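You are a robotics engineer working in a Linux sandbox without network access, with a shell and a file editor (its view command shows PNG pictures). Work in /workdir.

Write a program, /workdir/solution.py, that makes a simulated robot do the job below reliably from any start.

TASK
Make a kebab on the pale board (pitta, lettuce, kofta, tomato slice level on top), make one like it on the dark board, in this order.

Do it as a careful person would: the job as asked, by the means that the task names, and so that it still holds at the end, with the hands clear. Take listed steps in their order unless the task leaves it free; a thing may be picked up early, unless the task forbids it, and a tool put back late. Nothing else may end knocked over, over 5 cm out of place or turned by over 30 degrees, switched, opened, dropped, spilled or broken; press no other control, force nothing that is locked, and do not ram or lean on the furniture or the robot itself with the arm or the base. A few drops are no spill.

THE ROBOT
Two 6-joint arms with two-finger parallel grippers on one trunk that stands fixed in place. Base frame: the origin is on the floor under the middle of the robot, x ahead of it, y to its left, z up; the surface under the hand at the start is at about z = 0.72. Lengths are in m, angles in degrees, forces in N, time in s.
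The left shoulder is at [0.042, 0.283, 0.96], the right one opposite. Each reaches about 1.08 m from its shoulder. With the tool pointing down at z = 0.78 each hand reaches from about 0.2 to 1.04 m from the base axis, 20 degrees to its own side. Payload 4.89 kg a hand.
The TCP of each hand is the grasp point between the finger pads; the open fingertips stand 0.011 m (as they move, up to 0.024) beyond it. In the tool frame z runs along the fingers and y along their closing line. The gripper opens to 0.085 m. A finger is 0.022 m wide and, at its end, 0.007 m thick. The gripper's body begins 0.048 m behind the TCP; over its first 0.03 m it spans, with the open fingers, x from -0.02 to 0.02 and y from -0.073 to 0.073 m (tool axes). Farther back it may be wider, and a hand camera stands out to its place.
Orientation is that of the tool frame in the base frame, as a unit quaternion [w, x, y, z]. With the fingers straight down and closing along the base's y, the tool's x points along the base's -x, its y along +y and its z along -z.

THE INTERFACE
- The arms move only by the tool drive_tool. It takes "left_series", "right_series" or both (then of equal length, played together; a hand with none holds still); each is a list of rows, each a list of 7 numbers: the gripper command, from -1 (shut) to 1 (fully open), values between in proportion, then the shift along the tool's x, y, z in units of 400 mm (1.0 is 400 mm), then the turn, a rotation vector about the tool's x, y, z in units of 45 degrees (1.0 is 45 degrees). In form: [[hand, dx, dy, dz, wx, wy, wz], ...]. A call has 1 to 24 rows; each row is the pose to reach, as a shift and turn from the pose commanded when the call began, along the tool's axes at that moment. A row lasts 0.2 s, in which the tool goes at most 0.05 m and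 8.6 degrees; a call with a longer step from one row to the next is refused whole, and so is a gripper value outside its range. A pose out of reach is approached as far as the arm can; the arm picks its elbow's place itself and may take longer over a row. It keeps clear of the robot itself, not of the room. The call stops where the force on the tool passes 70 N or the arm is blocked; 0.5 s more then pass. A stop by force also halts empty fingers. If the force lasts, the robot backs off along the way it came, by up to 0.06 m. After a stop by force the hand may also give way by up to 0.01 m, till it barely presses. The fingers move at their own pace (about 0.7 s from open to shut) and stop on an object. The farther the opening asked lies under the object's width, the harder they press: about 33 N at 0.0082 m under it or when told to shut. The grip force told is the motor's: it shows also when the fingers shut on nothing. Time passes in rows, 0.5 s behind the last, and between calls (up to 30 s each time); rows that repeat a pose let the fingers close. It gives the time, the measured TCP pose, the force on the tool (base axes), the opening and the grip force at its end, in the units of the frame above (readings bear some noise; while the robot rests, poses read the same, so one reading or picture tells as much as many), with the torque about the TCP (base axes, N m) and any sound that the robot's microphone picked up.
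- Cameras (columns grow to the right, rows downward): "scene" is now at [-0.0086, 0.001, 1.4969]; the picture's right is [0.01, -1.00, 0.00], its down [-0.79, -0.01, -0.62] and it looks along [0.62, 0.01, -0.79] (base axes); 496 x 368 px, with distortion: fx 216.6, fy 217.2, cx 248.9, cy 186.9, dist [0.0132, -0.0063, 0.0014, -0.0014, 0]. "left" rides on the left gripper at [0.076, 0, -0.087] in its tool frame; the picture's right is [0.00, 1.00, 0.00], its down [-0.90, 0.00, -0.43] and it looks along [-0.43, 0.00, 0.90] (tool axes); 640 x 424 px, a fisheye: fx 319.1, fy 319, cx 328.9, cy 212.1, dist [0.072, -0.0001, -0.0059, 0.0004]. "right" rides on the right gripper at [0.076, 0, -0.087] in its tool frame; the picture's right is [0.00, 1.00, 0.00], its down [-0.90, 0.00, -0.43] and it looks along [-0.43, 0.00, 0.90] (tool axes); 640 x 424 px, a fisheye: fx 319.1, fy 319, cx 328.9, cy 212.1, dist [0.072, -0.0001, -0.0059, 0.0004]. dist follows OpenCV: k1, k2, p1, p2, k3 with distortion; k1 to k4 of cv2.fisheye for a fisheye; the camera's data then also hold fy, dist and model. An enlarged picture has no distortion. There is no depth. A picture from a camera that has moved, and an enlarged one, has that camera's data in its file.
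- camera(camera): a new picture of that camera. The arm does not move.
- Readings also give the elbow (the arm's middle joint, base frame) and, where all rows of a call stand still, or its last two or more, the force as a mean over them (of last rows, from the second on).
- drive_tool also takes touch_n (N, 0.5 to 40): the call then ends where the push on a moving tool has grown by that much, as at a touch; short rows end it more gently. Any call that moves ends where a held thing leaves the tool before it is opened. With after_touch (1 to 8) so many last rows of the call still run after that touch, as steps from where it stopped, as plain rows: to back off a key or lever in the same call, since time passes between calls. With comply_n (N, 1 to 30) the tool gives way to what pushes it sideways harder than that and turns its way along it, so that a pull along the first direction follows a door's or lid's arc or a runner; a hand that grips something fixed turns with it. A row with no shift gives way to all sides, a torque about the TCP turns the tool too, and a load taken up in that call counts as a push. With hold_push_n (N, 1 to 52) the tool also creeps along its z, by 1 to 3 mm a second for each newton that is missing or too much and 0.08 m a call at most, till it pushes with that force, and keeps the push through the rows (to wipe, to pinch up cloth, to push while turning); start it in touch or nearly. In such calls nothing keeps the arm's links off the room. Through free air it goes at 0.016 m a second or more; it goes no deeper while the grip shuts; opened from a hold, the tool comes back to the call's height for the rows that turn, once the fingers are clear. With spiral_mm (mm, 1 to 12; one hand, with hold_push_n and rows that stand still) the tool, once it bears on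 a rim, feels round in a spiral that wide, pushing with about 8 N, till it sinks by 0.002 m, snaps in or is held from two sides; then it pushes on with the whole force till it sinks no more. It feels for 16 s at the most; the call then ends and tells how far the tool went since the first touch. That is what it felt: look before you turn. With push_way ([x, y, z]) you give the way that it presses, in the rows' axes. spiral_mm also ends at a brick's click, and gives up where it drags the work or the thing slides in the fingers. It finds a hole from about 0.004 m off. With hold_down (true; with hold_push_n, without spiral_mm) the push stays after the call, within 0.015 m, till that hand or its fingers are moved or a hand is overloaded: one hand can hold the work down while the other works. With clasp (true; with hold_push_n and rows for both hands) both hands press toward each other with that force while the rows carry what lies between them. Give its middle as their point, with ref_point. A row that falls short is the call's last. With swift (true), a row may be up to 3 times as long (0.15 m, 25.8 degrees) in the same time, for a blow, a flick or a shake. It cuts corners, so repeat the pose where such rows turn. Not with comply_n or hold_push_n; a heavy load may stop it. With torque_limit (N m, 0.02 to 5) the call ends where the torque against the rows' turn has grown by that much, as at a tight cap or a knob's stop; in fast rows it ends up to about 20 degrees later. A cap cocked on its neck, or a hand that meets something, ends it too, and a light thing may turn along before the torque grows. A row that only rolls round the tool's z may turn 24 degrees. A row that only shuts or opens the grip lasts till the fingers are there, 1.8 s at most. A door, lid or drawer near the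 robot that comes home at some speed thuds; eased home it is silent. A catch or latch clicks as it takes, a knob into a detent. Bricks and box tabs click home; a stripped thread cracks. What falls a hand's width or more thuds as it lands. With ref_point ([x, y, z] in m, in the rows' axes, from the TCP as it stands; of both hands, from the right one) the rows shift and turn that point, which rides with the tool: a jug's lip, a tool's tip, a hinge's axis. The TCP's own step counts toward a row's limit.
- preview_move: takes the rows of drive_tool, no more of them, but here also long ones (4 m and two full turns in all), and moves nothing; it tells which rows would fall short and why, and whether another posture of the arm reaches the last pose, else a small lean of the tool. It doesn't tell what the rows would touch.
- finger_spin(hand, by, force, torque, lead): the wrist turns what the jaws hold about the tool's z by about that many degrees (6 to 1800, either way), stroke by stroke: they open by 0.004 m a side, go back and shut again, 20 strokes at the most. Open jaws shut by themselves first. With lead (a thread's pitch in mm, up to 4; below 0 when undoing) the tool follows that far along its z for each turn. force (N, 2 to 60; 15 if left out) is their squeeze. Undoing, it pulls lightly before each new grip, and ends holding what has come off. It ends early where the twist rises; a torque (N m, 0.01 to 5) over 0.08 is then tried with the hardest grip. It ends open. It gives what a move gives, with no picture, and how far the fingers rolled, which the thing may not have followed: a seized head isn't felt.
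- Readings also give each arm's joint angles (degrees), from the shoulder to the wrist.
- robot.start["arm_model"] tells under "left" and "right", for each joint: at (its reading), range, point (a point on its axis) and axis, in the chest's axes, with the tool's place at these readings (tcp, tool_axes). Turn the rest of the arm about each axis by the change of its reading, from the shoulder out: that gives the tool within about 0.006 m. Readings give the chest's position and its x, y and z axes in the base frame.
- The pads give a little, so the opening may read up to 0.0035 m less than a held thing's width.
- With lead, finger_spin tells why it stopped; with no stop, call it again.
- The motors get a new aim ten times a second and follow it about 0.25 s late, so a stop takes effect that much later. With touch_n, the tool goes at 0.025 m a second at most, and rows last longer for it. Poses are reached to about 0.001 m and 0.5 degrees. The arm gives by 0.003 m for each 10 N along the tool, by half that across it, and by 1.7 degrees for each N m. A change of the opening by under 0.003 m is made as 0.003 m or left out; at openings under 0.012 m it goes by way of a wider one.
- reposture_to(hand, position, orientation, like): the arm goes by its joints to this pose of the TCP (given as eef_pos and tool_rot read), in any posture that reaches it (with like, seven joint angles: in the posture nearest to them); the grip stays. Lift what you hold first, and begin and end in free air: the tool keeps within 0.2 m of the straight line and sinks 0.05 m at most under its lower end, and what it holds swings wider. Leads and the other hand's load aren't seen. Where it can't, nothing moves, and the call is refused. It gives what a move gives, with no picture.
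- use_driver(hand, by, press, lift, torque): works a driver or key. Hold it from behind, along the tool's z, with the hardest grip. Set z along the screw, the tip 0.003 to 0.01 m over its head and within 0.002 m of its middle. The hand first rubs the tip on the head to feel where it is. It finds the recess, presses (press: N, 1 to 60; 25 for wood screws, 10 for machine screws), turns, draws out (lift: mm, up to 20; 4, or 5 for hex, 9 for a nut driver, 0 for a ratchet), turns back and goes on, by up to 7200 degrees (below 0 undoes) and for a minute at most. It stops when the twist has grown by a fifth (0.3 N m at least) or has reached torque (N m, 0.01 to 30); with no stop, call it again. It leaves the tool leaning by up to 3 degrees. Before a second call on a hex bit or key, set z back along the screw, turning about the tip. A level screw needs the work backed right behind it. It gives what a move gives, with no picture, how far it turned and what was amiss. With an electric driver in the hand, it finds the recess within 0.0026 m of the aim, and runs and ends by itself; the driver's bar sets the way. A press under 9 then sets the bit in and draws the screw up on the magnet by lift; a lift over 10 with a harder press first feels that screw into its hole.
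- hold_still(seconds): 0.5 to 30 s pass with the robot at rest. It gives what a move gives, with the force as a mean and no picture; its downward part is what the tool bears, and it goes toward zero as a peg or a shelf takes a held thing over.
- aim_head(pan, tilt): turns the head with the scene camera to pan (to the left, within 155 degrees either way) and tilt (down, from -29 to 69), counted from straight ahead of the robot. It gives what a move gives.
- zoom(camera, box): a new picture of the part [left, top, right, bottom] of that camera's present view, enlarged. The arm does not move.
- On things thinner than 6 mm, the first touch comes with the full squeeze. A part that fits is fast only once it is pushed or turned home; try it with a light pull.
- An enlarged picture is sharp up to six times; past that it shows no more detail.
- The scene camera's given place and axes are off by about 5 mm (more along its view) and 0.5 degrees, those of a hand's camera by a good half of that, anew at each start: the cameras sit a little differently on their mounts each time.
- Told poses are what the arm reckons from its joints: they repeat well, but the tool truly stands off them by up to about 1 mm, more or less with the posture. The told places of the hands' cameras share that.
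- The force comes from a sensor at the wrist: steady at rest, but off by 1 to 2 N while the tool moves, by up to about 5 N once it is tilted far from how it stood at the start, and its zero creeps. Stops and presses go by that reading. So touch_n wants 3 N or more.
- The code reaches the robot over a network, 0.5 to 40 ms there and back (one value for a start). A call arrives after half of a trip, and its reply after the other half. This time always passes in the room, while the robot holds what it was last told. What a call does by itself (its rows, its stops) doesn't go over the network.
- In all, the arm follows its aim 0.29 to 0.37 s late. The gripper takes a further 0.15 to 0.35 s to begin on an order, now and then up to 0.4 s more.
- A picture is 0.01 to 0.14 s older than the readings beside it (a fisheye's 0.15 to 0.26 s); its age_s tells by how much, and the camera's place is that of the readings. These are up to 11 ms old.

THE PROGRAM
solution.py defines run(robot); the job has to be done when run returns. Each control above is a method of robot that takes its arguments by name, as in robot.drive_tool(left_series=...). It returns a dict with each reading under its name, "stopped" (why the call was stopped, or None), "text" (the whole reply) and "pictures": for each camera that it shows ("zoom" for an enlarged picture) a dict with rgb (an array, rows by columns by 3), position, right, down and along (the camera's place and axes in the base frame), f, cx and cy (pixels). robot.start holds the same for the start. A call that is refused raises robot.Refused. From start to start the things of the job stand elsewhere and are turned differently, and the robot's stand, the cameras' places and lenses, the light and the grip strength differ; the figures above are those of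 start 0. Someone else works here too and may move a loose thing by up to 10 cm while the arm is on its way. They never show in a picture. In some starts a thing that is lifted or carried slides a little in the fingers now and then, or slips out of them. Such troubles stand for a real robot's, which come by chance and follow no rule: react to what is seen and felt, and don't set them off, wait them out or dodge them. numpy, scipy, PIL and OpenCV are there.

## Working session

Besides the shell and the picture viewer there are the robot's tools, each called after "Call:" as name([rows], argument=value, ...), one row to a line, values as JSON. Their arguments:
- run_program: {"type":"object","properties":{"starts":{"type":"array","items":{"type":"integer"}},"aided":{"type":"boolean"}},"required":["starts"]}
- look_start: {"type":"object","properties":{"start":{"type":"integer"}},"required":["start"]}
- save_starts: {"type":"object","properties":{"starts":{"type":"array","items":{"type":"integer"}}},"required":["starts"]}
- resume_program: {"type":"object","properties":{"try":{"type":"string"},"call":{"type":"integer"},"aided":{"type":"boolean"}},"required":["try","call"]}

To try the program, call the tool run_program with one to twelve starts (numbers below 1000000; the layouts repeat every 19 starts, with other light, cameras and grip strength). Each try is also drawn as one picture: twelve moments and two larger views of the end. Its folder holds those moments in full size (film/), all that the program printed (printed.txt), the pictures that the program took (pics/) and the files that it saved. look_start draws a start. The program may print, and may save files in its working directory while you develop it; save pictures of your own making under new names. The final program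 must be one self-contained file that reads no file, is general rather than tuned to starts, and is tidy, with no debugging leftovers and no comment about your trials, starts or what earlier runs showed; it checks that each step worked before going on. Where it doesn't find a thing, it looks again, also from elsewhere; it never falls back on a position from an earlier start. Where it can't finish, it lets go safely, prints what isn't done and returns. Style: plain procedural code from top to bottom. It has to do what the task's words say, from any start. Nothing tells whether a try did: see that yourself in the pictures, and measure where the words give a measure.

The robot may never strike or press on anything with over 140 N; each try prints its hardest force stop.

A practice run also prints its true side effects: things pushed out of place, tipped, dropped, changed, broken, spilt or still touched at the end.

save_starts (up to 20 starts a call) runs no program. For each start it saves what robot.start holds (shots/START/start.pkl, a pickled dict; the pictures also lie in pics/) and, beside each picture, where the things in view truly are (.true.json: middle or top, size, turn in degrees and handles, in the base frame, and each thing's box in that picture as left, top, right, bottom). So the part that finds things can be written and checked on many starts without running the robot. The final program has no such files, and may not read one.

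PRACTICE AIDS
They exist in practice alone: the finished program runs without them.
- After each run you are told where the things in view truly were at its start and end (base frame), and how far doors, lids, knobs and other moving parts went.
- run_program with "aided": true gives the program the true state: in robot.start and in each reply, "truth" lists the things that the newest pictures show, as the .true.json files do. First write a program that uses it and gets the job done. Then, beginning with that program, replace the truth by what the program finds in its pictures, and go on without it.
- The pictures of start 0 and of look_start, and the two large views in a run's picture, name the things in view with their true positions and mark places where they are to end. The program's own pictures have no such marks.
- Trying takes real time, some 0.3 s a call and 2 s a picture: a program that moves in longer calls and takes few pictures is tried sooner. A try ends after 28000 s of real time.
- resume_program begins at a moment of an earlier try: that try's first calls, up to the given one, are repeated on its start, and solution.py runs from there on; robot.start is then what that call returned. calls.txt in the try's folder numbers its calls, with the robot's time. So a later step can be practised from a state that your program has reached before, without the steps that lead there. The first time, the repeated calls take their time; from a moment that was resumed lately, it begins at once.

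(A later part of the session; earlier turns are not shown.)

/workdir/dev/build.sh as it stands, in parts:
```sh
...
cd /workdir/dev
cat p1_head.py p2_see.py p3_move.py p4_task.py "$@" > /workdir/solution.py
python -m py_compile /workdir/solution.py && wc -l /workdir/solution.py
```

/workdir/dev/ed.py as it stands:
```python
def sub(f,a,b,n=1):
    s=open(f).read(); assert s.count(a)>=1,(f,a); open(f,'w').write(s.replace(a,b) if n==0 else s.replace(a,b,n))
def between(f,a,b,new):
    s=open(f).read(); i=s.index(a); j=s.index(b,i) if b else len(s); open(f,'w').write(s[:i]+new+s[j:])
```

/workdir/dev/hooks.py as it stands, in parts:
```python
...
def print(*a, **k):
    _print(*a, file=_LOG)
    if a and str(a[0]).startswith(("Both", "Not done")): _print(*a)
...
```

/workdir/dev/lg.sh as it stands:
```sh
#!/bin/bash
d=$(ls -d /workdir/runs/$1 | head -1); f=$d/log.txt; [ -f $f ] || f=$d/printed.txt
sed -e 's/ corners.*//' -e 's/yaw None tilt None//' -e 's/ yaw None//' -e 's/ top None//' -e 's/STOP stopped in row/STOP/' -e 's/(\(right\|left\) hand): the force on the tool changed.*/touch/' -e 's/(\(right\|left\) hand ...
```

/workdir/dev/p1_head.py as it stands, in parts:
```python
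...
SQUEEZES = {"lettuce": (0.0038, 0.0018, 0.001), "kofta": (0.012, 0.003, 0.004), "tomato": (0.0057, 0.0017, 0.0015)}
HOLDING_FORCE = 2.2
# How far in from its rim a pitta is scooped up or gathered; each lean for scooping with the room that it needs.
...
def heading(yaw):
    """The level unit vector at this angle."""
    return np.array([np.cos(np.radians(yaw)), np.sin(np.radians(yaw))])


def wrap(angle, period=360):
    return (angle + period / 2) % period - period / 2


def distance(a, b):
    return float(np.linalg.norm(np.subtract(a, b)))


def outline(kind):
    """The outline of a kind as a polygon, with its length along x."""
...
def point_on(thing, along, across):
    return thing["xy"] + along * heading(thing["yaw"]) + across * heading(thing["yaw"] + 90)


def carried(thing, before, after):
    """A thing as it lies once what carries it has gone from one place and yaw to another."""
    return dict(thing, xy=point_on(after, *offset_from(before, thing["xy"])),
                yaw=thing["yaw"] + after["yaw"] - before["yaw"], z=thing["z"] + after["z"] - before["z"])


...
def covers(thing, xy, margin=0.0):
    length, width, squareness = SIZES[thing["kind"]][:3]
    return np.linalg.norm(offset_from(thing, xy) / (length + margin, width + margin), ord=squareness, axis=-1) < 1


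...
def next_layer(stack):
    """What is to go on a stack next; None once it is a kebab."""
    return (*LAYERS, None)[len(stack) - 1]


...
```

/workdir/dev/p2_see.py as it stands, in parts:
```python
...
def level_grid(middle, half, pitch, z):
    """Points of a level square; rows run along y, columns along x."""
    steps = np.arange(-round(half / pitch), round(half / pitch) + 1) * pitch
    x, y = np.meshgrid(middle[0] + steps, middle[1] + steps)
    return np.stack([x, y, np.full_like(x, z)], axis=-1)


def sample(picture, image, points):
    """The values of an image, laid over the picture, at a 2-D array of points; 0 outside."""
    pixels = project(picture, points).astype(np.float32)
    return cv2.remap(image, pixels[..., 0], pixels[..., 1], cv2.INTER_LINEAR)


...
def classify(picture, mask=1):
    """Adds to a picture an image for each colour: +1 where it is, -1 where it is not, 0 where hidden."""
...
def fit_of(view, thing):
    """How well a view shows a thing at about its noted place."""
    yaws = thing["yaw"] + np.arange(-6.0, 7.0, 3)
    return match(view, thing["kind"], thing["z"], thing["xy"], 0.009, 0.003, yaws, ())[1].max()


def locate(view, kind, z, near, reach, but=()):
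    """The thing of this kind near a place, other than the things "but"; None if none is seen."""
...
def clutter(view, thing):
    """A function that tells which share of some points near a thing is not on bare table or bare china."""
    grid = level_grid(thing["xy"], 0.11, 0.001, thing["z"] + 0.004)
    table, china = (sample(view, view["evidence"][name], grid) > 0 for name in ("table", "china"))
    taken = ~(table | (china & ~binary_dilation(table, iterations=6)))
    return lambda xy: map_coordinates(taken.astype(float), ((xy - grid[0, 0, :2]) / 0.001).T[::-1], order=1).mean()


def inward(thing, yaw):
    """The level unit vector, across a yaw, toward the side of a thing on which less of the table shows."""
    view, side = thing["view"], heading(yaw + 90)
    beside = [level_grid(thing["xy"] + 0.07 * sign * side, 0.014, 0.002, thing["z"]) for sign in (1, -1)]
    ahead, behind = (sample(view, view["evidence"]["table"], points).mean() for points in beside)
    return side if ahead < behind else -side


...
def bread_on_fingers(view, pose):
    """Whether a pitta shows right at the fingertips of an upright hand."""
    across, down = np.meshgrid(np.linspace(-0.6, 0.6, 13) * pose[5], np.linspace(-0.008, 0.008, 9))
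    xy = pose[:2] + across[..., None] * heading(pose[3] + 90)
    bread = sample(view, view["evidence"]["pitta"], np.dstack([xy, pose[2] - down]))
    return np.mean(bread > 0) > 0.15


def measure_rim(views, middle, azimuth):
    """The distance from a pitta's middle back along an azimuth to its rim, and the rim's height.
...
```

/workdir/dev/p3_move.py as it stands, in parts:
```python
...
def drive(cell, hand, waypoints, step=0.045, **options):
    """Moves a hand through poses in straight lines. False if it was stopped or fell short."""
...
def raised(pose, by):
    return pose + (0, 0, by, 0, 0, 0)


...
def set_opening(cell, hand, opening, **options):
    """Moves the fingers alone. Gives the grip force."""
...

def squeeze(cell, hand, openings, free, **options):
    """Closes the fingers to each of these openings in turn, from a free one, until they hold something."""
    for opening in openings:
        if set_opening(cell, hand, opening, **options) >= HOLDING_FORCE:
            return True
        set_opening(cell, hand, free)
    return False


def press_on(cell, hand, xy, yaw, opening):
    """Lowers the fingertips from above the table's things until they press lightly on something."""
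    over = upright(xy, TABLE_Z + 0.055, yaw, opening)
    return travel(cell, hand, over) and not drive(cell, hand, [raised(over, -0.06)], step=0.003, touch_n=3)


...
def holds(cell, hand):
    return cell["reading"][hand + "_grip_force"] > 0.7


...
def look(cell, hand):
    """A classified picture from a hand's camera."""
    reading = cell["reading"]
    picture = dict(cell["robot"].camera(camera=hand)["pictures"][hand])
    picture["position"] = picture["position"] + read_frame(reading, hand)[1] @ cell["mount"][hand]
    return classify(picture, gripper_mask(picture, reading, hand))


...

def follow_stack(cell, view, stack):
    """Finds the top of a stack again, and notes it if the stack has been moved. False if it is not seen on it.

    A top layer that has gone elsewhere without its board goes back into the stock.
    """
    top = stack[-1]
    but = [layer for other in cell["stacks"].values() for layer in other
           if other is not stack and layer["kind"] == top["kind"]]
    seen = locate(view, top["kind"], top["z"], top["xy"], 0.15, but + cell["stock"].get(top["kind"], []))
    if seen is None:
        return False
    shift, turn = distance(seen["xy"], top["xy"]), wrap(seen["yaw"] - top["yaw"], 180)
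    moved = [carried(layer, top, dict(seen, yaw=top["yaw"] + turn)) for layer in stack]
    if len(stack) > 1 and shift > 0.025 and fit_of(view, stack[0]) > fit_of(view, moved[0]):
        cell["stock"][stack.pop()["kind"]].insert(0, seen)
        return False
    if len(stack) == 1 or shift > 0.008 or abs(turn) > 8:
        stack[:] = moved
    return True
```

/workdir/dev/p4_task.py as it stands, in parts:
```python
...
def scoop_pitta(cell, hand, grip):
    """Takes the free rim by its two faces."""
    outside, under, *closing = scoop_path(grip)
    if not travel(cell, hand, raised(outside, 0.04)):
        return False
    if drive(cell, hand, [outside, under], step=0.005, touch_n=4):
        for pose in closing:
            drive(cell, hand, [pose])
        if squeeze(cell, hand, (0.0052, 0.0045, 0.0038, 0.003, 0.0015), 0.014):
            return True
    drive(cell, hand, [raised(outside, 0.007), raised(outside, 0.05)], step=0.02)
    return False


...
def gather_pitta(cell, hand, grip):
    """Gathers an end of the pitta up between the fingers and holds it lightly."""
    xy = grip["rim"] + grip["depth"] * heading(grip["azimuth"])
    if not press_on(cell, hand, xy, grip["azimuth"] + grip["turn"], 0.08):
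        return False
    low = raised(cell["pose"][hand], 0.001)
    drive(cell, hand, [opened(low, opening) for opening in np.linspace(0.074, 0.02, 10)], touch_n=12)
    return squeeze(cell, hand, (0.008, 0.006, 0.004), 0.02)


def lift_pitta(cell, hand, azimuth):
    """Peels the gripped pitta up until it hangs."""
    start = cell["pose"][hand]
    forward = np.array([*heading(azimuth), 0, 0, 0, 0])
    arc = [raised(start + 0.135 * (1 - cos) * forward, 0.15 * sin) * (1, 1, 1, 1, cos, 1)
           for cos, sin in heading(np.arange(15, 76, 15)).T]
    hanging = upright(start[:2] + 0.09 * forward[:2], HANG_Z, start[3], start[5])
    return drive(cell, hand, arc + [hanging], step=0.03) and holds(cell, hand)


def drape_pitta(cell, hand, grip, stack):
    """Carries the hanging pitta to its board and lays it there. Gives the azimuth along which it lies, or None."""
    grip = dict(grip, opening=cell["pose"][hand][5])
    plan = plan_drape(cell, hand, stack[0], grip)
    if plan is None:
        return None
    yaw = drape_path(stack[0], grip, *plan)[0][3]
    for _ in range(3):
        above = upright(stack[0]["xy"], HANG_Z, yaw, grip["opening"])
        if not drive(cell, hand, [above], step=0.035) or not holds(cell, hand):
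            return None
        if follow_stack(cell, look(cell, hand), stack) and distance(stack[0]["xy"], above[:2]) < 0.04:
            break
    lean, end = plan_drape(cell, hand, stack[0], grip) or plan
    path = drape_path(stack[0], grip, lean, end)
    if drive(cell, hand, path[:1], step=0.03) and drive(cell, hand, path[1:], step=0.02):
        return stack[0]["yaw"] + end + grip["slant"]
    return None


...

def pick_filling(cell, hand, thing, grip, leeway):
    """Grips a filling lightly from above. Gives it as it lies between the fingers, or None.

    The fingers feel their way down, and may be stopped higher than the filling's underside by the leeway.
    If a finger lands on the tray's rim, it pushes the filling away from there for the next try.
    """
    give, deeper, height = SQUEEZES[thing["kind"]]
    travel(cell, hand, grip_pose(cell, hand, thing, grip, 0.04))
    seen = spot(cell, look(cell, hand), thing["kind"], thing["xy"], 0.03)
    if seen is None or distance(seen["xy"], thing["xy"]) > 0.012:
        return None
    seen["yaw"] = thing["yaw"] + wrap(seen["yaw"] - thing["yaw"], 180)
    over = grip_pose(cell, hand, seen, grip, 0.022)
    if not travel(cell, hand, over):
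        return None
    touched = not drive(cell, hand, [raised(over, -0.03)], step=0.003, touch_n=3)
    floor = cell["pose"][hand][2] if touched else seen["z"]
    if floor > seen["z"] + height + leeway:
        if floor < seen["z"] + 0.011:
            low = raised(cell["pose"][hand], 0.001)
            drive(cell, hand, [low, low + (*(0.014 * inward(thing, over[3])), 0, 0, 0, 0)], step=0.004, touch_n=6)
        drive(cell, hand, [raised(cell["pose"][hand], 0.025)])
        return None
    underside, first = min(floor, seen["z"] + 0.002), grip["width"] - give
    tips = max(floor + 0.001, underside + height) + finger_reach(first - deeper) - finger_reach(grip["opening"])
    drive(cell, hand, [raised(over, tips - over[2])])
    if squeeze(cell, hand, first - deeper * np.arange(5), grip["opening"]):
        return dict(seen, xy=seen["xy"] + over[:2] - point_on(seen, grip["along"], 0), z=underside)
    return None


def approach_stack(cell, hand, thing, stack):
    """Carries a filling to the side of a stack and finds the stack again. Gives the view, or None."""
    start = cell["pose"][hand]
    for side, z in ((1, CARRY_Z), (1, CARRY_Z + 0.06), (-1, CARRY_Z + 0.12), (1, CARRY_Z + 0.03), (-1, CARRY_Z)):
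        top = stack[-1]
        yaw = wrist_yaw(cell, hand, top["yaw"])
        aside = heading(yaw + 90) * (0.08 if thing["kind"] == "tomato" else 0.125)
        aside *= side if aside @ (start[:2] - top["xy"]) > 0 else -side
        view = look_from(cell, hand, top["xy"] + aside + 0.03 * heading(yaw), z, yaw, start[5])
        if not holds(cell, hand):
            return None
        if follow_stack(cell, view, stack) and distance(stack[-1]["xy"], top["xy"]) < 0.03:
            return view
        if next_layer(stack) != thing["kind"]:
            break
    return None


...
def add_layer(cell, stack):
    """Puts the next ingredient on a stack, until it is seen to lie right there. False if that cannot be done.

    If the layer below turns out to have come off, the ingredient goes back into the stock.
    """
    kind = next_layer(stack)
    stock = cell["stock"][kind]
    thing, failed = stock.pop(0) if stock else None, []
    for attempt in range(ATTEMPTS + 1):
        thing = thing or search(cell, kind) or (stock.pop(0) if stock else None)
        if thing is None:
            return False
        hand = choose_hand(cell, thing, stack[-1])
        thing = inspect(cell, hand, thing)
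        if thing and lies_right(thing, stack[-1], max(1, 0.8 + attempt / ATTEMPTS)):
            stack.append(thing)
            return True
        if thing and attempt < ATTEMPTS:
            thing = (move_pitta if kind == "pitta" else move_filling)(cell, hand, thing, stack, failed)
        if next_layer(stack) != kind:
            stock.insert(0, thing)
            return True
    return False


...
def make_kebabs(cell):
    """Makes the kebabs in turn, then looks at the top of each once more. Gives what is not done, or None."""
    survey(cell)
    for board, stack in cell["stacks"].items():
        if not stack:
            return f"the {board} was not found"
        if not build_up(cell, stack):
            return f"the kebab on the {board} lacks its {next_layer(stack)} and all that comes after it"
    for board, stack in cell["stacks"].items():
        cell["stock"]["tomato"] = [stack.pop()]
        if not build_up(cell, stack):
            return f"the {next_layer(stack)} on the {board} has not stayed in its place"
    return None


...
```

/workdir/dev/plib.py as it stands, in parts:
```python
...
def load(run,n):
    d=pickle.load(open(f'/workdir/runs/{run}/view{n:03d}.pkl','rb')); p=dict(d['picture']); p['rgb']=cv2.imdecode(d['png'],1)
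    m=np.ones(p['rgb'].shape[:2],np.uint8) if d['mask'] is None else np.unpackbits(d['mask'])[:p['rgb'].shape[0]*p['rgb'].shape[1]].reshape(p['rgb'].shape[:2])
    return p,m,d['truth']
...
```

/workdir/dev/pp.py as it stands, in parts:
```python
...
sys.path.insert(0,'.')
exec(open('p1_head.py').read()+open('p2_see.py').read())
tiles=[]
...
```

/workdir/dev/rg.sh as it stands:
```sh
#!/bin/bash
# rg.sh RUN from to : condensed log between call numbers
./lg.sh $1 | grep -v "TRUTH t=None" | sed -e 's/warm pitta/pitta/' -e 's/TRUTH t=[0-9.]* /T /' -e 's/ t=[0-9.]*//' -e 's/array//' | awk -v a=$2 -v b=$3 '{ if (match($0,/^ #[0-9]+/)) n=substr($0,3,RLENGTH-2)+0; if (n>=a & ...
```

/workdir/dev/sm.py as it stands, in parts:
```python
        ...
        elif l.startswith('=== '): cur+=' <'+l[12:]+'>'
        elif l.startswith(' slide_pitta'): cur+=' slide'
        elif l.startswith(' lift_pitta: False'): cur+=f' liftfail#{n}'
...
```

```bash
cd /workdir/dev; cat > vr.py <<'EOF'
import pickle,cv2,sys,glob,numpy as np
cols=int(sys.argv[1]); W=1560//cols; ims=[]
for n in sys.argv[2:]:
    if not n.isdigit(): d=n; continue
    f=min(glob.glob(f'/workdir/runs/{d}/view*.pkl'),key=lambda f:abs(int(f.split('view')[-1][:-4])-int(n)-0.1))
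    im=cv2.imdecode(pickle.load(open(f,'rb'))['png'],1)[...,::-1]
    im=cv2.resize(im,(W,W*424//640),interpolation=cv2.INTER_AREA).copy(); cv2.putText(im,d+' '+f.split('view')[-1][:-4],(3,14),0,.5,(0,255,255),1); ims.append(im)
while len(ims)%cols: ims.append(ims[0]*0)
cv2.imwrite('/tmp/a.png',np.vstack([np.hstack(ims[i:i+cols]) for i in range(0,len(ims),cols)]))
EOF
python vr.py 3 064_start49 116 064_start52 101 064_start26 103 064_start52 314 064_start40 254 064_start40 269; ./rg.sh 064_start40 230 290 200 | grep "STOP\|T leaf\|choose\|x1 " | cut -c1-130 | head -40
```

```text
 choose_grip: {cost: 0.728, along: -0.006, turn: 0, width: 0.078, across: 0.0, opening: 0.085}
 #235 r x1 p [0.7205, -0.2852, 0.7564] w 0.0853 gf 0.0 
 #236 r x11 p [0.7207, -0.2861, 0.7424] w 0.0853 gf 0.6 STOP 8 touch
 T leaf [0.712, -0.277, 0.732] yaw -90.0 tilt 2
 #238 r x1 p [0.7063, -0.2868, 0.7683] w 0.0853 gf 0.1 
 choose_grip: {cost: 0.862, along: -0.006, turn: 0, width: 0.078, across: 0.0, opening: 0.085}
 #243 r x1 p [0.7119, -0.286, 0.7568] w 0.0853 gf 0.0 
 #244 r x11 p [0.7121, -0.2855, 0.7371] w 0.0853 gf 0.0 STOP 10 touch
 #245 r x1 p [0.712, -0.2869, 0.742] w 0.0853 gf 0.1 
 #246 r x1 p [0.712, -0.2867, 0.7426] w 0.0756 gf 3.3 
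 #247 r x12 p [0.7637, -0.0552, 0.8356] w 0.0741 gf 0.0 STOP 9 LOST
 T leaf [0.77, -0.123, 0.733] yaw -111.0 tilt 12
 #249 r x1 p [0.7625, -0.0252, 0.8351] w 0.0853 gf 0.2 
 choose_grip: {cost: -0.068, along: -0.006, turn: 0, width: 0.078, across: 0.0, opening: 0.085}
 #255 r x1 p [0.7638, -0.1352, 0.7569] w 0.0853 gf 0.1 
 #256 r x11 p [0.7643, -0.135, 0.7308] w 0.0853 gf 0.5 STOP 11 touch
 #257 r x1 p [0.7628, -0.1354, 0.736] w 0.0853 gf 0.1 
 #258 r x1 p [0.7628, -0.1353, 0.7361] w 0.0741 gf 0.0 
 #259 r x1 p [0.7628, -0.1353, 0.7361] w 0.0853 gf 0.0 
 #260 r x1 p [0.7628, -0.1353, 0.7361] w 0.0732 gf 0.2 
 #261 r x1 p [0.7629, -0.1353, 0.7361] w 0.0853 gf 0.1 
 #262 r x1 p [0.7629, -0.1353, 0.7363] w 0.0715 gf 1.3 
 #263 r x1 p [0.7628, -0.1353, 0.7363] w 0.0853 gf 0.1 
 #264 r x1 p [0.763, -0.1354, 0.7369] w 0.0708 gf 2.3 
 #265 r x8 p [0.7933, 0.0737, 0.8359] w 0.0687 gf 0.0 STOP 8 LOST
 T leaf [0.789, 0.079, 0.728] yaw -99.0 tilt 4
 choose_grip: {cost: 0.93, along: -0.006, turn: 0, width: 0.078, across: 0.0, opening: 0.085}
 #272 l x1 p [0.788, 0.0764, 0.7553] w 0.0853 gf 0.1 
 #273 l x11 p [0.7877, 0.0764, 0.7484] w 0.0853 gf 0.1 STOP 5 touch
 #274 l x1 p [0.788, 0.0764, 0.7734] w 0.0853 gf 0.0 
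 choose_grip: {cost: 1.301, along: -0.018, turn: 0, width: 0.075, across: 0.0, opening: 0.085}
 #279 l x1 p [0.7867, 0.0616, 0.7568] w 0.0853 gf 0.0 
 #280 l x11 p [0.7871, 0.0617, 0.7485] w 0.0853 gf 0.2 STOP 5 touch
 #281 l x1 p [0.7868, 0.0618, 0.7733] w 0.0853 gf 0.1 
 choose_grip: {cost: 1.302, along: 0.058, turn: 0, width: 0.07, across: 0.0, opening: 0.082}
 #286 l x1 p [0.7976, 0.1399, 0.7577] w 0.0825 gf 0.2 
 #287 l x11 p [0.7977, 0.14, 0.7316] w 0.0825 gf 0.2 STOP 11 touch
 #288 l x1 p [0.7986, 0.1402, 0.7375] w 0.0825 gf 0.1 
 #289 l x1 p [0.7986, 0.1402, 0.7375] w 0.0664 gf 0.0 
 #290 l x1 p [0.7986, 0.1402, 0.7376] w 0.0825 gf 0.0 
```

View /tmp/a.png

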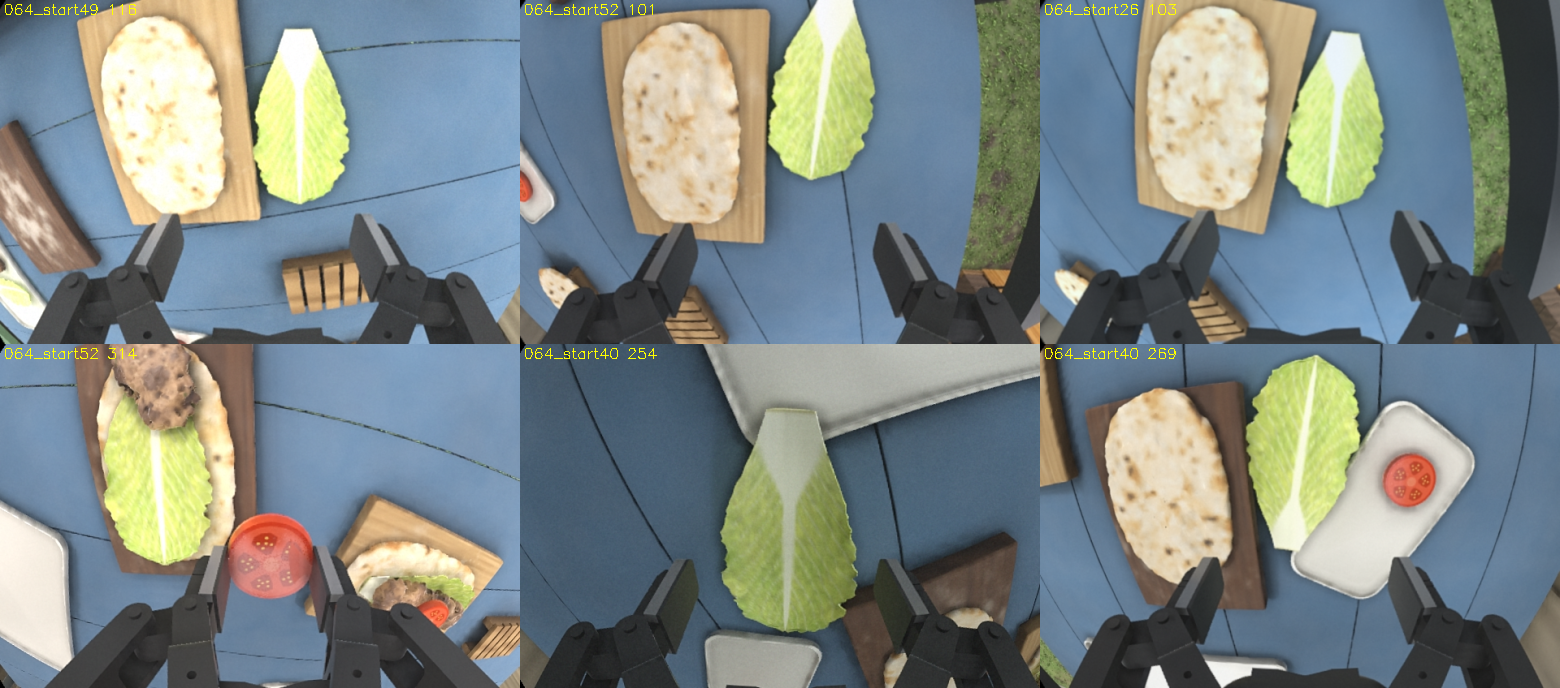

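```bash
cd /workdir/dev; python - <<'EOF'
from ed import *
between('p3_move.py','def follow_stack(',None,'''def follow_stack(cell, view, stack):
    """Finds the top of a stack again, and notes it if the stack has been moved.

    False if the top is not seen, or has gone elsewhere without its board.
    """
    top = stack[-1]
    but = [layer for other in cell["stacks"].values() for layer in other
           if other is not stack and layer["kind"] == top["kind"]]
    seen = locate(view, top["kind"], top["z"], top["xy"], 0.15, but)
    if seen is None:
        return False
    shift, turn = distance(seen["xy"], top["xy"]), wrap(seen["yaw"] - top["yaw"], 180)
    moved = [carried(layer, top, dict(seen, yaw=top["yaw"] + turn)) for layer in stack]
    if len(stack) > 1 and shift > 0.025 and fit_of(view, stack[0]) > fit_of(view, moved[0]):
        return False
    if len(stack) == 1 or shift > 0.008 or abs(turn) > 8:
        stack[:] = moved
    return True


def doubt_top(cell, stack):
    """Counts the top layer of a stack as stock again, so that it is looked at, and laid anew if need be."""
    top = stack.pop()
    cell["stock"][top["kind"]].insert(0, top)


''')
sub('p4_task.py','''        if next_layer(stack) != thing["kind"]:
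            break
    return None''','''    doubt_top(cell, stack)
    return None''')
sub('p4_task.py','''        cell["stock"]["tomato"] = [stack.pop()]
''','''        doubt_top(cell, stack)
''')
sub('p4_task.py','If the layer below turns out to have come off, the','If the layer below is in doubt, the')
sub('p2_see.py','grid = level_grid(thing["xy"], 0.11, 0.001','grid = level_grid(thing["xy"], 0.135, 0.001')
sub('p2_see.py','def inward(','''def free_way(thing):
    """The short, level shift that leaves the most room around a thing."""
    taken, rim = clutter(thing["view"], thing), outline(thing["kind"])
    rings = np.concatenate([rim + rim * gap / np.linalg.norm(rim, axis=1, keepdims=True) for gap in (0.005, 0.012)])
    around = point_on(thing, rings[:, :1], rings[:, 1:])
    return min(0.025 * heading(np.arange(0, 360, 30)).T,
               key=lambda shift: taken((around + shift)[~covers(thing, around + shift, 0.003)]))


def inward(''')
sub('p4_task.py','''def pick_filling(''','''def make_room(cell, hand, thing):
    """Moves a filling a little, after a finger has come down on something beside it.

    From the tray's low rim that finger pushes it inward; from anything higher the hand drags it away.
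    """
    low = raised(cell["pose"][hand], 0.001)
    if low[2] < thing["z"] + 0.012:
        drive(cell, hand, [low, low + (*(0.014 * inward(thing, low[3])), 0, 0, 0, 0)], step=0.004, touch_n=6)
    elif drive(cell, hand, [raised(low, 0.025)]) and press_on(cell, hand, thing["xy"], low[3], 0.015):
        drive(cell, hand, [cell["pose"][hand] + (*free_way(thing), 0, 0, 0, 0)], step=0.004, touch_n=6)
    drive(cell, hand, [raised(cell["pose"][hand], 0.025)])


def pick_filling(''')
sub('p4_task.py','''    If a finger lands on the tray's rim, it pushes the filling away from there for the next try.
''','')
sub('p4_task.py','''        if floor < seen["z"] + 0.011:
            low = raised(cell["pose"][hand], 0.001)
            drive(cell, hand, [low, low + (*(0.014 * inward(thing, over[3])), 0, 0, 0, 0)], step=0.004, touch_n=6)
        drive(cell, hand, [raised(cell["pose"][hand], 0.025)])
''','''        make_room(cell, hand, thing)
''')
EOF
echo '_wrap("free_way")' >> hooks.py; ./build.sh hooks.py e37.py; grep -h -B4 "pick_filling: None" ../runs/053_*/log.txt ../runs/042_*/log.txt | grep STOP | sed -e 's/.* p \[\(.*\)\] F.* w \([0-9.]*\) .*/\1 \2/' | awk '{printf "%s/%s ", $3, $4}'
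```

```text
1224 /workdir/solution.py
0.7426/0.0853 0.7428/0.0853 0.7423/0.0851 0.7429/0.0852 0.7813/0.0583 0.7595/0.0583 0.7589/0.0583 0.7423/0.0851 0.7432/0.0851 0.7425/0.0851 0.7425/0.0851 0.7425/0.0851 0.7426/0.0851 0.7427/0.0851 0.7428/0.0851 0.7429/0.0851 0.7425/0.0851 
```

Call:
run_program(starts=[26,40,49,52], aided=true)

```text
start 26: the program ran to its end; ended at 396 s after 261 calls; force stops 0; side effects: warm pitta is still touched; picture: runs/065_start26/film.png
truly, at the start (base frame, m): warm pitta middle [0.573, 0.475, 0.751]; warm pitta middle [0.762, 0.42, 0.751]; cos lettuce leaf middle [0.714, -0.296, 0.732], turned -92.0 degrees; cos lettuce leaf middle [0.813, -0.299, 0.732], turned -92.0 degrees; lamb kofta middle [0.56, -0.294, 0.734]; lamb kofta middle [0.632, -0.299, 0.733]; tomato slice middle [0.779, 0.096, 0.729]; tomato slice middle [0.792, 0.021, 0.729]; pale board middle [0.475, 0.214, 0.729], turned -125.0 degrees; dark board middle [0.517, -0.028, 0.729], turned 169.0 degrees; white fillings tray middle [0.691, -0.297, 0.726], turned -92.0 degrees; slatted trivet middle [0.573, 0.474, 0.734], turned -90.0 degrees; white tomato dish middle [0.786, 0.059, 0.724], turned -80.0 degrees; slatted trivet middle [0.762, 0.421, 0.734], turned -61.0 degrees
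truly, at the end (base frame, m): warm pitta middle [0.436, 0.245, 0.741]; warm pitta middle [0.461, 0.605, 0.955]; cos lettuce leaf middle [0.44, 0.248, 0.75], turned -120.0 degrees; cos lettuce leaf middle [0.813, -0.299, 0.732], turned -92.0 degrees; lamb kofta middle [0.56, -0.294, 0.734]; lamb kofta middle [0.44, 0.245, 0.756]; tomato slice middle [0.779, 0.096, 0.729]; tomato slice middle [0.441, 0.246, 0.769]; pale board middle [0.435, 0.243, 0.729], turned -122.0 degrees; dark board middle [0.465, -0.018, 0.729], turned 169.0 degrees; slatted trivet middle [0.573, 0.474, 0.734], turned -90.0 degrees; slatted trivet middle [0.762, 0.421, 0.734], turned -61.0 degrees
Not done: the kebab on the dark board lacks its pitta and all that comes after it.

start 40: the program ran to its end; ended at 650 s after 407 calls; force stops 0; side effects: none; picture: runs/065_start40/film.png
truly, at the start (base frame, m): warm pitta middle [0.536, 0.471, 0.751]; warm pitta middle [0.807, 0.341, 0.751]; cos lettuce leaf middle [0.621, -0.28, 0.732], turned -89.0 degrees; cos lettuce leaf middle [0.72, -0.278, 0.732], turned -89.0 degrees; lamb kofta middle [0.468, -0.286, 0.734]; lamb kofta middle [0.539, -0.287, 0.733]; tomato slice middle [0.878, 0.063, 0.729]; tomato slice middle [0.841, -0.003, 0.729]; pale board middle [0.487, 0.238, 0.729], turned 93.0 degrees; dark board middle [0.678, -0.035, 0.729], turned -88.0 degrees; white fillings tray middle [0.598, -0.282, 0.726], turned -89.0 degrees; slatted trivet middle [0.536, 0.47, 0.734], turned -70.0 degrees; slatted trivet middle [0.808, 0.341, 0.734], turned -123.0 degrees; white tomato dish middle [0.859, 0.03, 0.724], turned -120.0 degrees
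truly, at the end (base frame, m): warm pitta middle [0.487, 0.179, 0.741]; warm pitta middle [0.688, -0.009, 0.748]; cos lettuce leaf middle [0.485, 0.183, 0.75], turned -82.0 degrees; cos lettuce leaf middle [0.72, -0.278, 0.732], turned -89.0 degrees; lamb kofta middle [0.468, -0.286, 0.734]; lamb kofta middle [0.486, 0.179, 0.756]; tomato slice middle [0.878, 0.063, 0.729]; tomato slice middle [0.487, 0.18, 0.769]; pale board middle [0.491, 0.176, 0.729], turned 93.0 degrees; dark board middle [0.697, 0.034, 0.729], turned -88.0 degrees; slatted trivet middle [0.536, 0.47, 0.734], turned -70.0 degrees; white fillings tray middle [0.598, -0.282, 0.726], turned -89.0 degrees
Not done: the kebab on the dark board lacks its pitta and all that comes after it.

start 49: the program ran to its end; ended at 460 s after 315 calls; force stops 0; side effects: none; picture: runs/065_start49/film.png
truly, at the start (base frame, m): warm pitta middle [0.551, 0.322, 0.751]; warm pitta middle [0.789, 0.342, 0.751]; cos lettuce leaf middle [0.555, -0.316, 0.732], turned -93.0 degrees; cos lettuce leaf middle [0.653, -0.322, 0.732], turned -93.0 degrees; lamb kofta middle [0.401, -0.311, 0.734]; lamb kofta middle [0.473, -0.318, 0.733]; tomato slice middle [0.721, 0.11, 0.729]; tomato slice middle [0.696, 0.038, 0.729]; pale board middle [0.322, 0.132, 0.729], turned -6.0 degrees; dark board middle [0.387, -0.064, 0.729], turned 6.0 degrees; slatted trivet middle [0.551, 0.322, 0.734], turned -91.0 degrees; slatted trivet middle [0.789, 0.343, 0.734], turned -71.0 degrees; white fillings tray middle [0.532, -0.317, 0.726], turned -93.0 degrees; white tomato dish middle [0.708, 0.074, 0.724], turned -109.0 degrees
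truly, at the end (base frame, m): warm pitta middle [0.332, 0.189, 0.741]; warm pitta middle [0.318, -0.071, 0.741]; cos lettuce leaf middle [0.31, -0.07, 0.749], turned -173.0 degrees; cos lettuce leaf middle [0.341, 0.186, 0.75], turned 174.0 degrees; lamb kofta middle [0.306, -0.07, 0.755]; lamb kofta middle [0.346, 0.185, 0.756]; tomato slice middle [0.308, -0.073, 0.769]; tomato slice middle [0.339, 0.186, 0.769]; pale board middle [0.331, 0.19, 0.729], turned -7.0 degrees; dark board middle [0.323, -0.071, 0.729], turned 6.0 degrees; slatted trivet middle [0.551, 0.322, 0.734], turned -91.0 degrees; white fillings tray middle [0.532, -0.317, 0.726], turned -93.0 degrees
Both kebabs are made.

start 52: the program ran to its end; ended at 671 s after 455 calls; force stops 0; side effects: none; picture: runs/065_start52/film.png
truly, at the start (base frame, m): warm pitta middle [0.64, 0.43, 0.751]; warm pitta middle [0.827, 0.376, 0.751]; cos lettuce leaf middle [0.717, -0.347, 0.732], turned -105.0 degrees; cos lettuce leaf middle [0.812, -0.373, 0.732], turned -105.0 degrees; lamb kofta middle [0.568, -0.311, 0.734]; lamb kofta middle [0.636, -0.332, 0.733]; tomato slice middle [0.792, 0.169, 0.729]; tomato slice middle [0.811, 0.096, 0.729]; pale board middle [0.584, 0.162, 0.729], turned 75.0 degrees; dark board middle [0.525, -0.071, 0.729], turned 11.0 degrees; white fillings tray middle [0.694, -0.343, 0.726], turned -105.0 degrees; slatted trivet middle [0.64, 0.429, 0.734], turned -92.0 degrees; slatted trivet middle [0.827, 0.377, 0.734], turned -93.0 degrees; white tomato dish middle [0.801, 0.133, 0.724], turned -76.0 degrees
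truly, at the end (base frame, m): warm pitta middle [0.522, 0.176, 0.741]; warm pitta middle [0.448, -0.086, 0.741]; cos lettuce leaf middle [0.531, 0.188, 0.75], turned -99.0 degrees; cos lettuce leaf middle [0.449, -0.083, 0.749], turned -177.0 degrees; lamb kofta middle [0.447, -0.081, 0.755]; lamb kofta middle [0.532, 0.182, 0.756]; tomato slice middle [0.447, -0.083, 0.769]; tomato slice middle [0.534, 0.184, 0.769]; pale board middle [0.526, 0.177, 0.729], turned 75.0 degrees; dark board middle [0.458, -0.083, 0.729], turned 11.0 degrees; slatted trivet middle [0.64, 0.429, 0.734], turned -92.0 degrees; white fillings tray middle [0.694, -0.343, 0.726], turned -105.0 degrees
Both kebabs are made.
```

```bash
cd /workdir/dev; sed -i "s/        elif l.startswith(' slide_pitta')/        elif l.startswith(' free_way'): cur+=' drag'\n&/" sm.py; python sm.py '065_*' | cut -c1-700
```

```text
065_start26 24.2N | <pale board> 4.4N | 4.7N <lettuce> 5.3N nostack#96 nostack#98 nostack#100 nostack#102 nostack#104 carryfail#104 | miss#119 4.3N | 4.9N | 4.0N <tomato> 3.3N | <dark board> 2.2N heap#205 20.8N(gather) LOST#216 liftfail#216 heap#217 2.3N(gather) LOST#224 liftfail#224 heap#225 nogrip#236 miss#236 gone#239 search0 | Not done: the kebab on the dark board lacks its pitta and al t=396.2
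065_start40 4.6N | <pale board> 4.1N | 4.0N <lettuce> 4.2N nostack#98 nostack#100 nostack#102 nostack#104 nostack#106 carryfail#106 | 7.0N | 4.2N | 3.9N <tomato> 3.1N | <dark board> 2.2N heap#205 4.7N(gather) unsure#244 heap#247 2.9N(gather) LOST#254 liftfail#254 heap#255 7.3N(gather) unsure#288 heap#293 nogrip#304 miss#304 heap#305 2.5N(gather) unsure#342 heap#347 4.5N(gather) unsure#380 gone#385 search0 | Not done: the kebab on the dark board lacks its pitta and al t=650.3
065_start49 3.4N | <pale board> miss#70 3.6N slid | 3.1N <lettuce> 4.1N nostack#109 nostack#111 nostack#113 nostack#115 nostack#117 carryfail#117 | drag miss#135 3.4N | 4.2N | 2.9N <tomato> 3.6N | <dark board> 3.8N | 4.2N | 4.4N | 4.5N LOST#294 <kofta> 3.1N |  |  | t=460.4
065_start52 3.0N | <pale board> 4.8N | 4.3N <lettuce> 4.4N nostack#94 nostack#96 nostack#98 nostack#100 nostack#102 carryfail#102 | drag miss#120 drag miss#131 drag miss#142 drag miss#153 4.8N | 4.4N | 3.8N <tomato> 3.8N | <dark board> 3.5N | miss#277 miss#285 3.5N | 5.5N | 4.9N <kofta> 4.4N nostack#336 nostack#338 nostack#340 nostack#342 nostack#344 carryfail#344 | gone#353 search0 drag miss#368 miss#371 5.8N nostack#381 nostack#383 nostack#385 nostack#387 nostack#389 carryfail#389 | miss#399 2.3N | 6.0N | 3.8N |  |  | t=671.5
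```

```bash
cd /workdir/dev; ./rg.sh 065_start26 178 207 200 | grep -v "measure\|plan_dr" | cut -c1-130 | head -50; echo; ./rg.sh 065_start40 180 207 200 | grep -v "measure\|plan_dr" | cut -c1-130 | head -50
```

```text
 #178 l x6 p [0.4403, 0.2444, 0.7927] w 0.04 gf 2.3 
 T tomato slice [0.441, 0.245, 0.769] top 0.774
 #179 l x1 p [0.4402, 0.2444, 0.7923] w 0.056 gf 0.1 
 #180 l x3 p [0.4403, 0.2443, 0.8221] w 0.056 gf 0.0 
 #181 l x11 p [0.4493, 0.5596, 1.0104] w 0.0853 gf 0.1 
 #182 r x19 p [0.4586, 0.2705, 0.8769] w 0.0853 gf 0.1 
 spot: tomato [0.4406 0.2449] yaw 0 z 0.7675 fit 0.80 | err [-0.4 -1.1] tz 0.769
 lies_right: True
 add_layer: True
 #184 r x13 p [0.6459, -0.0548, 0.7834] w 0.0605 gf 0.1 
 #185 r x12 p [0.5787, -0.0421, 0.7441] w 0.0605 gf 0.2 
 T dark board [0.465, -0.018, 0.729] yaw 169.0 tilt 0
 #186 r x2 p [0.5877, -0.0438, 0.824] w 0.0605 gf 0.0 
=== SHIFTED dark board
 #187 r x17 p [0.4472, -0.5589, 1.0102] w 0.0853 gf 0.1 
 #188 l x9 p [0.8004, 0.4327, 0.8997] w 0.0853 gf 0.1 
 spot: pitta [0.762 0.4203] yaw 118 z 0.7480 fit 0.70 | err [-0. 0.3] tz 0.751
 #190 l x4 p [0.7343, 0.5351, 0.8314] w 0.0853 gf 0.1 
 find_overhang: {rim: ([0.7216, 0.4963]), z: (0.752), azimuth: (298.0), slant: 0, radius: (0.086), depth: 0.018, turn: (90.0), lea
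 #193 l x9 p [0.7136, 0.5097, 0.8067] w 0.046 gf 0.0 
 #194 l x14 p [0.7257, 0.4882, 0.7663] w 0.046 gf 0.1 
 #195 l x1 p [0.7221, 0.4941, 0.7686] w 0.028 gf 0.1 
 #196 l x1 p [0.7202, 0.4979, 0.764] w 0.014 gf 0.0 
 #197 l x1 p [0.7202, 0.4979, 0.764] w 0.0032 gf 1.8 
 #198 l x1 p [0.7201, 0.4979, 0.764] w 0.014 gf 0.1 
 #199 l x1 p [0.7201, 0.4979, 0.7641] w 0.0027 gf 2.2 
 #200 l x13 p [0.7719, 0.4006, 0.979] w 0.0025 gf 1.6 
 T pitta [0.77, 0.407, 0.851] top 0.971
 #202 l x15 p [0.5233, -0.0315, 0.9798] w 0.0025 gf 1.3 
 T pitta [0.52, -0.033, 0.847] top 0.972
 follow_stack: True dark board [ 0.465 -0.02 ] yaw 169 z 0.7200 fit 0.77 | err [ 0. -2.] tz 0.729 yaw 169.0
 #204 l x2 p [0.4651, -0.021, 0.979] w 0.0025 gf 0.7 
 T pitta [0.459, -0.023, 0.847] top 0.971
 #205 l x7 p [0.4919, -0.0067, 0.8993] w 0.0853 gf 0.1 
 T pitta [0.445, -0.04, 0.744] top 0.757
 spot: HEAP [ 0.4459 -0.044 ] area 0.0093
 inspect: HEAP [ 0.4459 -0.044 ] area 0.0093
 choose_gather: [ 0.393 -0.076] az 349

 #180 r x2 p [0.6616, -0.0916, 0.8241] w 0.0603 gf 0.1 
=== SHIFTED dark board
 #181 r x16 p [0.4518, -0.5601, 1.012] w 0.0853 gf 0.0 
 #182 l x11 p [0.8202, 0.3295, 0.8986] w 0.0853 gf 0.1 
 spot: pitta [0.8051 0.3413] yaw 57 z 0.7480 fit 0.71 | err [-1.9 0.3] tz 0.751
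 #184 l x4 p [0.8929, 0.4215, 0.8295] w 0.0853 gf 0.0 
 #186 preview left hand would fall short: row 1, 2, 3 (row 1: joint 3 at its end (1 is at the shoulder); short by 0.009 m and 20.0
 #187 preview left hand would fall short: row 1, 2 (row 1: joint 3 at its end (1 is at the shoulder); short by 0.009 m and 20.0 de
 #188 preview left hand would fall short: row 1, 2 (row 1: joint 3 at its end (1 is at the shoulder); short by 0.009 m and 20.0 de
 #189 preview left hand would fall short: row 1, 2 (row 1: joint 3 at its end (1 is at the shoulder); short by 0.006 m and 10.0 de
 #190 preview left hand would fall short: row 1, 2 (row 1: joint 3 at its end (1 is at the shoulder); short by 0.006 m and 10.0 de
 #191 preview left hand would fall short: row 1, 2 (row 1: joint 3 at its end (1 is at the shoulder); short by 0.006 m and 10.0 de
 find_overhang: {rim: ([0.8525, 0.4142]), z: (0.752), azimuth: (237.0), slant: 0, radius: (0.087), depth: 0.018, turn: (90.0), lea
 #193 l x7 p [0.8564, 0.4212, 0.8067] w 0.0463 gf 0.0 
 #194 l x15 p [0.8429, 0.4003, 0.7664] w 0.0463 gf 0.1 
 #195 l x1 p [0.8472, 0.407, 0.7706] w 0.0284 gf 0.1 
 #196 l x1 p [0.8515, 0.4134, 0.7679] w 0.0144 gf 0.0 
 #197 l x1 p [0.8515, 0.4134, 0.768] w 0.0048 gf 1.7 
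 #198 l x1 p [0.8515, 0.4134, 0.7679] w 0.014 gf 0.0 
 #199 l x1 p [0.8514, 0.4133, 0.768] w 0.0036 gf 2.0 
 #200 l x1 p [0.8514, 0.4133, 0.7679] w 0.014 gf 0.1 
 #201 l x1 p [0.8514, 0.4133, 0.7681] w 0.0036 gf 2.2 
 #202 l x12 p [0.7943, 0.3246, 0.978] w 0.0028 gf 1.1 
 T pitta [0.799, 0.334, 0.854] top 0.972
 #204 l x11 p [0.6613, -0.0254, 0.9788] w 0.0028 gf 0.7 
 T pitta [0.661, -0.026, 0.851] top 0.973
 #205 l x5 p [0.686, -0.0418, 0.8988] w 0.0853 gf 0.1 
 T pitta [0.676, -0.011, 0.744] top 0.756
 spot: HEAP [ 0.6794 -0.007 ] area 0.0116
 inspect: HEAP [ 0.6794 -0.007 ] area 0.0116
 choose_gather: [ 0.73 -0.048] az 154
```

```bash
cd /workdir/dev; python - <<'EOF'
from ed import *
between('p3_move.py','def squeeze(','def press_on(','''def squeeze(cell, hand, openings, free, force):
    """Closes the fingers to each of these openings in turn, from a free one, until they grip with a force."""
    for opening in openings:
        if set_opening(cell, hand, opening) >= force:
            return True
        set_opening(cell, hand, free)
    return False


''')
sub('p1_head.py','HOLDING_FORCE = 2.2','FILLING_FORCE, PITTA_FORCE = 2.2, 3.0')
sub('p4_task.py','0.003, 0.0015), 0.014):','0.003, 0.0015), 0.014, PITTA_FORCE):')
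sub('p4_task.py','(0.008, 0.006, 0.004), 0.02)','(0.008, 0.006, 0.004), 0.02, PITTA_FORCE)')
sub('p4_task.py','np.arange(5), grip["opening"]):','np.arange(5), grip["opening"], FILLING_FORCE):')
sub('p4_task.py','def lift_pitta(','''def holds_pitta(cell, hand):
    """Whether a pitta hangs from an upright hand: by the grip force or, as the dough yields, by sight."""
    return holds(cell, hand) or bread_on_fingers(look(cell, hand), cell["pose"][hand])


def lift_pitta(''')
sub('p4_task.py','step=0.03) and holds(cell, hand)','step=0.03) and holds_pitta(cell, hand)')
sub('p4_task.py','step=0.035) or not holds(cell, hand):','step=0.035) or not holds_pitta(cell, hand):')
EOF
cat > bf.py <<'EOF'
import pickle,cv2,sys,glob,re,numpy as np
exec(open('p1_head.py').read()+open('p2_see.py').read())
for d,n in (('065_start26',203),('065_start40',203)):
    v=pickle.load(open(f'/workdir/runs/{d}/view{n:03d}.pkl','rb')) if glob.glob(f'/workdir/runs/{d}/view{n:03d}.pkl') else None
    if not v: print(d,'none'); continue
    p=dict(v['picture'],rgb=cv2.imdecode(v['png'],1)); m=np.unpackbits(v['mask'])[:424*640].reshape(424,640)
    view=classify(p,m); 
    z=np.array([0,0,-1.]); y=np.array(p['right']); x=np.cross(y,z); pos=np.array(p['position'])-0.076*x+0.087*z
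    yaw=np.degrees(np.arctan2(y[1],y[0]))-90
    print(d,bread_on_fingers(view,np.array([*(pos+0.024*z),yaw,0,0.0045])))
EOF
python bf.py; python vr.py 4 065_start40 206 247 255 293 305 347 065_start26 203 206 217 225
```

```text
065_start26 False
065_start40 none
```

View /tmp/a.png

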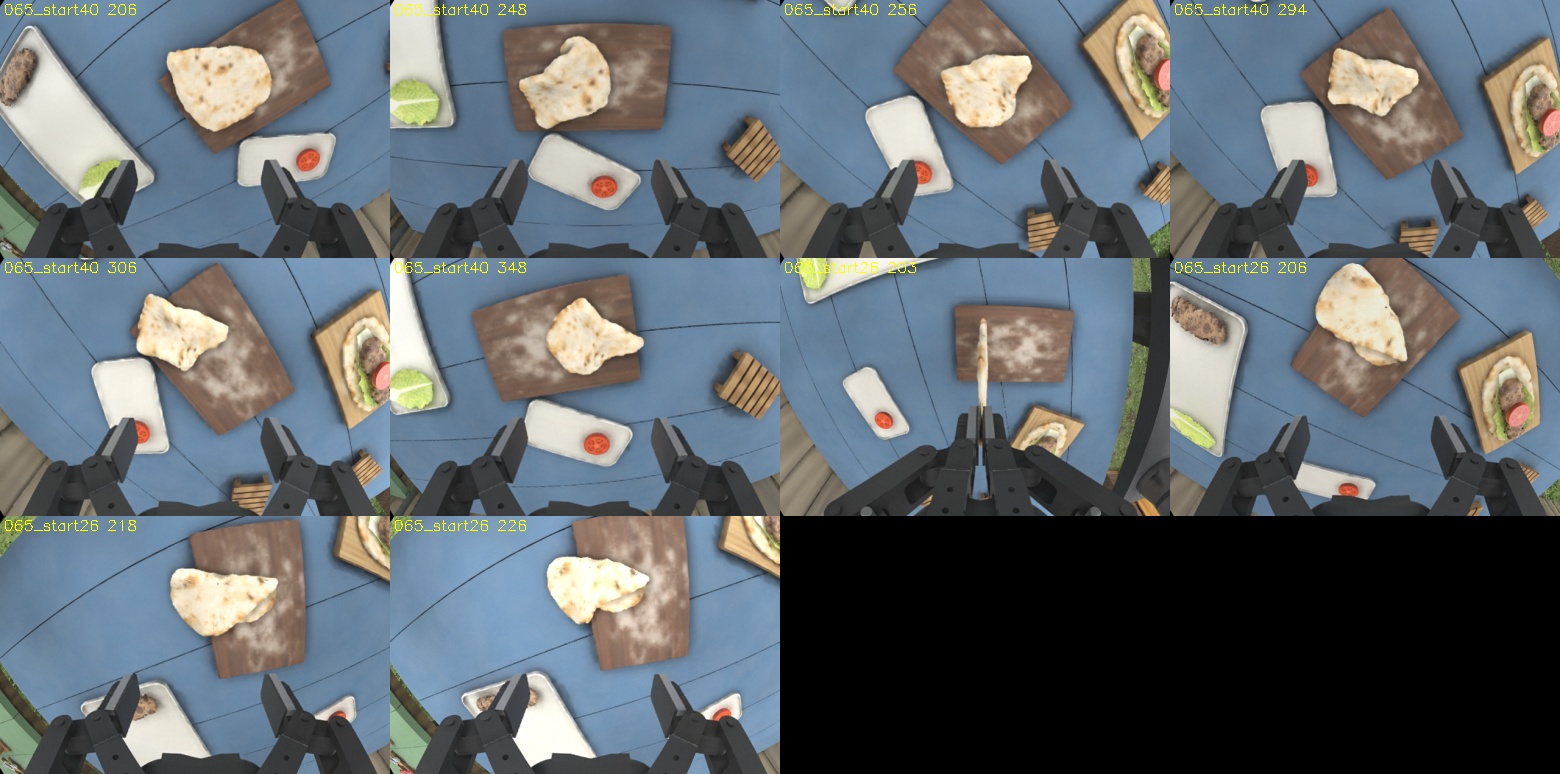

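```bash
cd /workdir/dev; python - <<'EOF'
from ed import *
between('p2_see.py','def bread_on_fingers(','def measure_rim(','''def bread_on_fingers(view, pose):
    """Whether a pitta shows, if only edge on, right under the fingertips of an upright hand."""
    across, down = np.meshgrid(np.linspace(-0.012, 0.012, 49), np.linspace(0.006, 0.035, 30))
    xy = pose[:2] + across[..., None] * heading(pose[3] + 90)
    bread = sample(view, view["evidence"]["pitta"], np.dstack([xy, pose[2] - down]))
    return np.mean(bread.max(axis=1) > 0) > 0.3


''')
EOF
cat > bf.py <<'EOF'
import pickle,cv2,sys,glob,re,numpy as np
exec((open('p1_head.py').read()+open('p2_see.py').read()).replace("np.mean(bread.max(axis=1) > 0) > 0.3","np.mean(bread.max(axis=1) > 0)"))
pos_,neg=[],[]
for f in sorted(glob.glob('/workdir/runs/0[4-6]*/view*.pkl')):
    v=pickle.load(open(f,'rb')); p=v['picture']
    if v['mask'] is None or not v['truth']: continue
    z=np.array([0,0,-1.]); y=np.array(p['right']); x=np.cross(y,z); pos=np.array(p['position'])-0.076*x+0.087*z
    if abs(y[2])>0.05 or abs(pos[2]-0.979)>0.006: continue
    p=dict(p,rgb=cv2.imdecode(v['png'],1)); m=np.unpackbits(v['mask'])[:424*640].reshape(424,640)
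    if m[340,325]: continue
    view=classify(p,m); yaw=np.degrees(np.arctan2(y[1],y[0]))-90
    s=bread_on_fingers(view,np.array([*(pos+0.024*z),yaw,0,0.0045]))
    hang=any(t['name']=='warm pitta' and t['centre'][2]>0.8 for t in v['truth'])
    (pos_ if hang else neg).append((round(s,2),f[14:-4]))
print(len(pos_),sorted(pos_)[:14]); print(len(neg),sorted(neg)[-8:])
EOF
python bf.py
```

```text
79 [(np.float64(0.0), '042_start20/view105'), (np.float64(0.0), '053_start42/view018'), (np.float64(0.0), '053_start56/view018'), (np.float64(0.0), '053_start56/view113'), (np.float64(0.17), '063_start20/view022'), (np.float64(0.2), '063_start20/view065'), (np.float64(0.27), '053_start20/view133'), (np.float64(0.3), '042_start29/view018'), (np.float64(0.3), '053_start50/view018'), (np.float64(0.33), '042_start23/view213'), (np.float64(0.33), '042_start28/view099'), (np.float64(0.33), '053_start50/view106'), (np.float64(0.37), '042_start29/view091'), (np.float64(0.37), '063_start50/view024')]
10 [(np.float64(0.0), '042_start36/view127'), (np.float64(0.0), '042_start36/view157'), (np.float64(0.0), '053_start27/view043'), (np.float64(0.0), '053_start36/view043'), (np.float64(0.0), '065_start40/view343'), (np.float64(0.53), '065_start40/view289'), (np.float64(0.53), '065_start40/view381'), (np.float64(0.63), '065_start40/view245')]
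```

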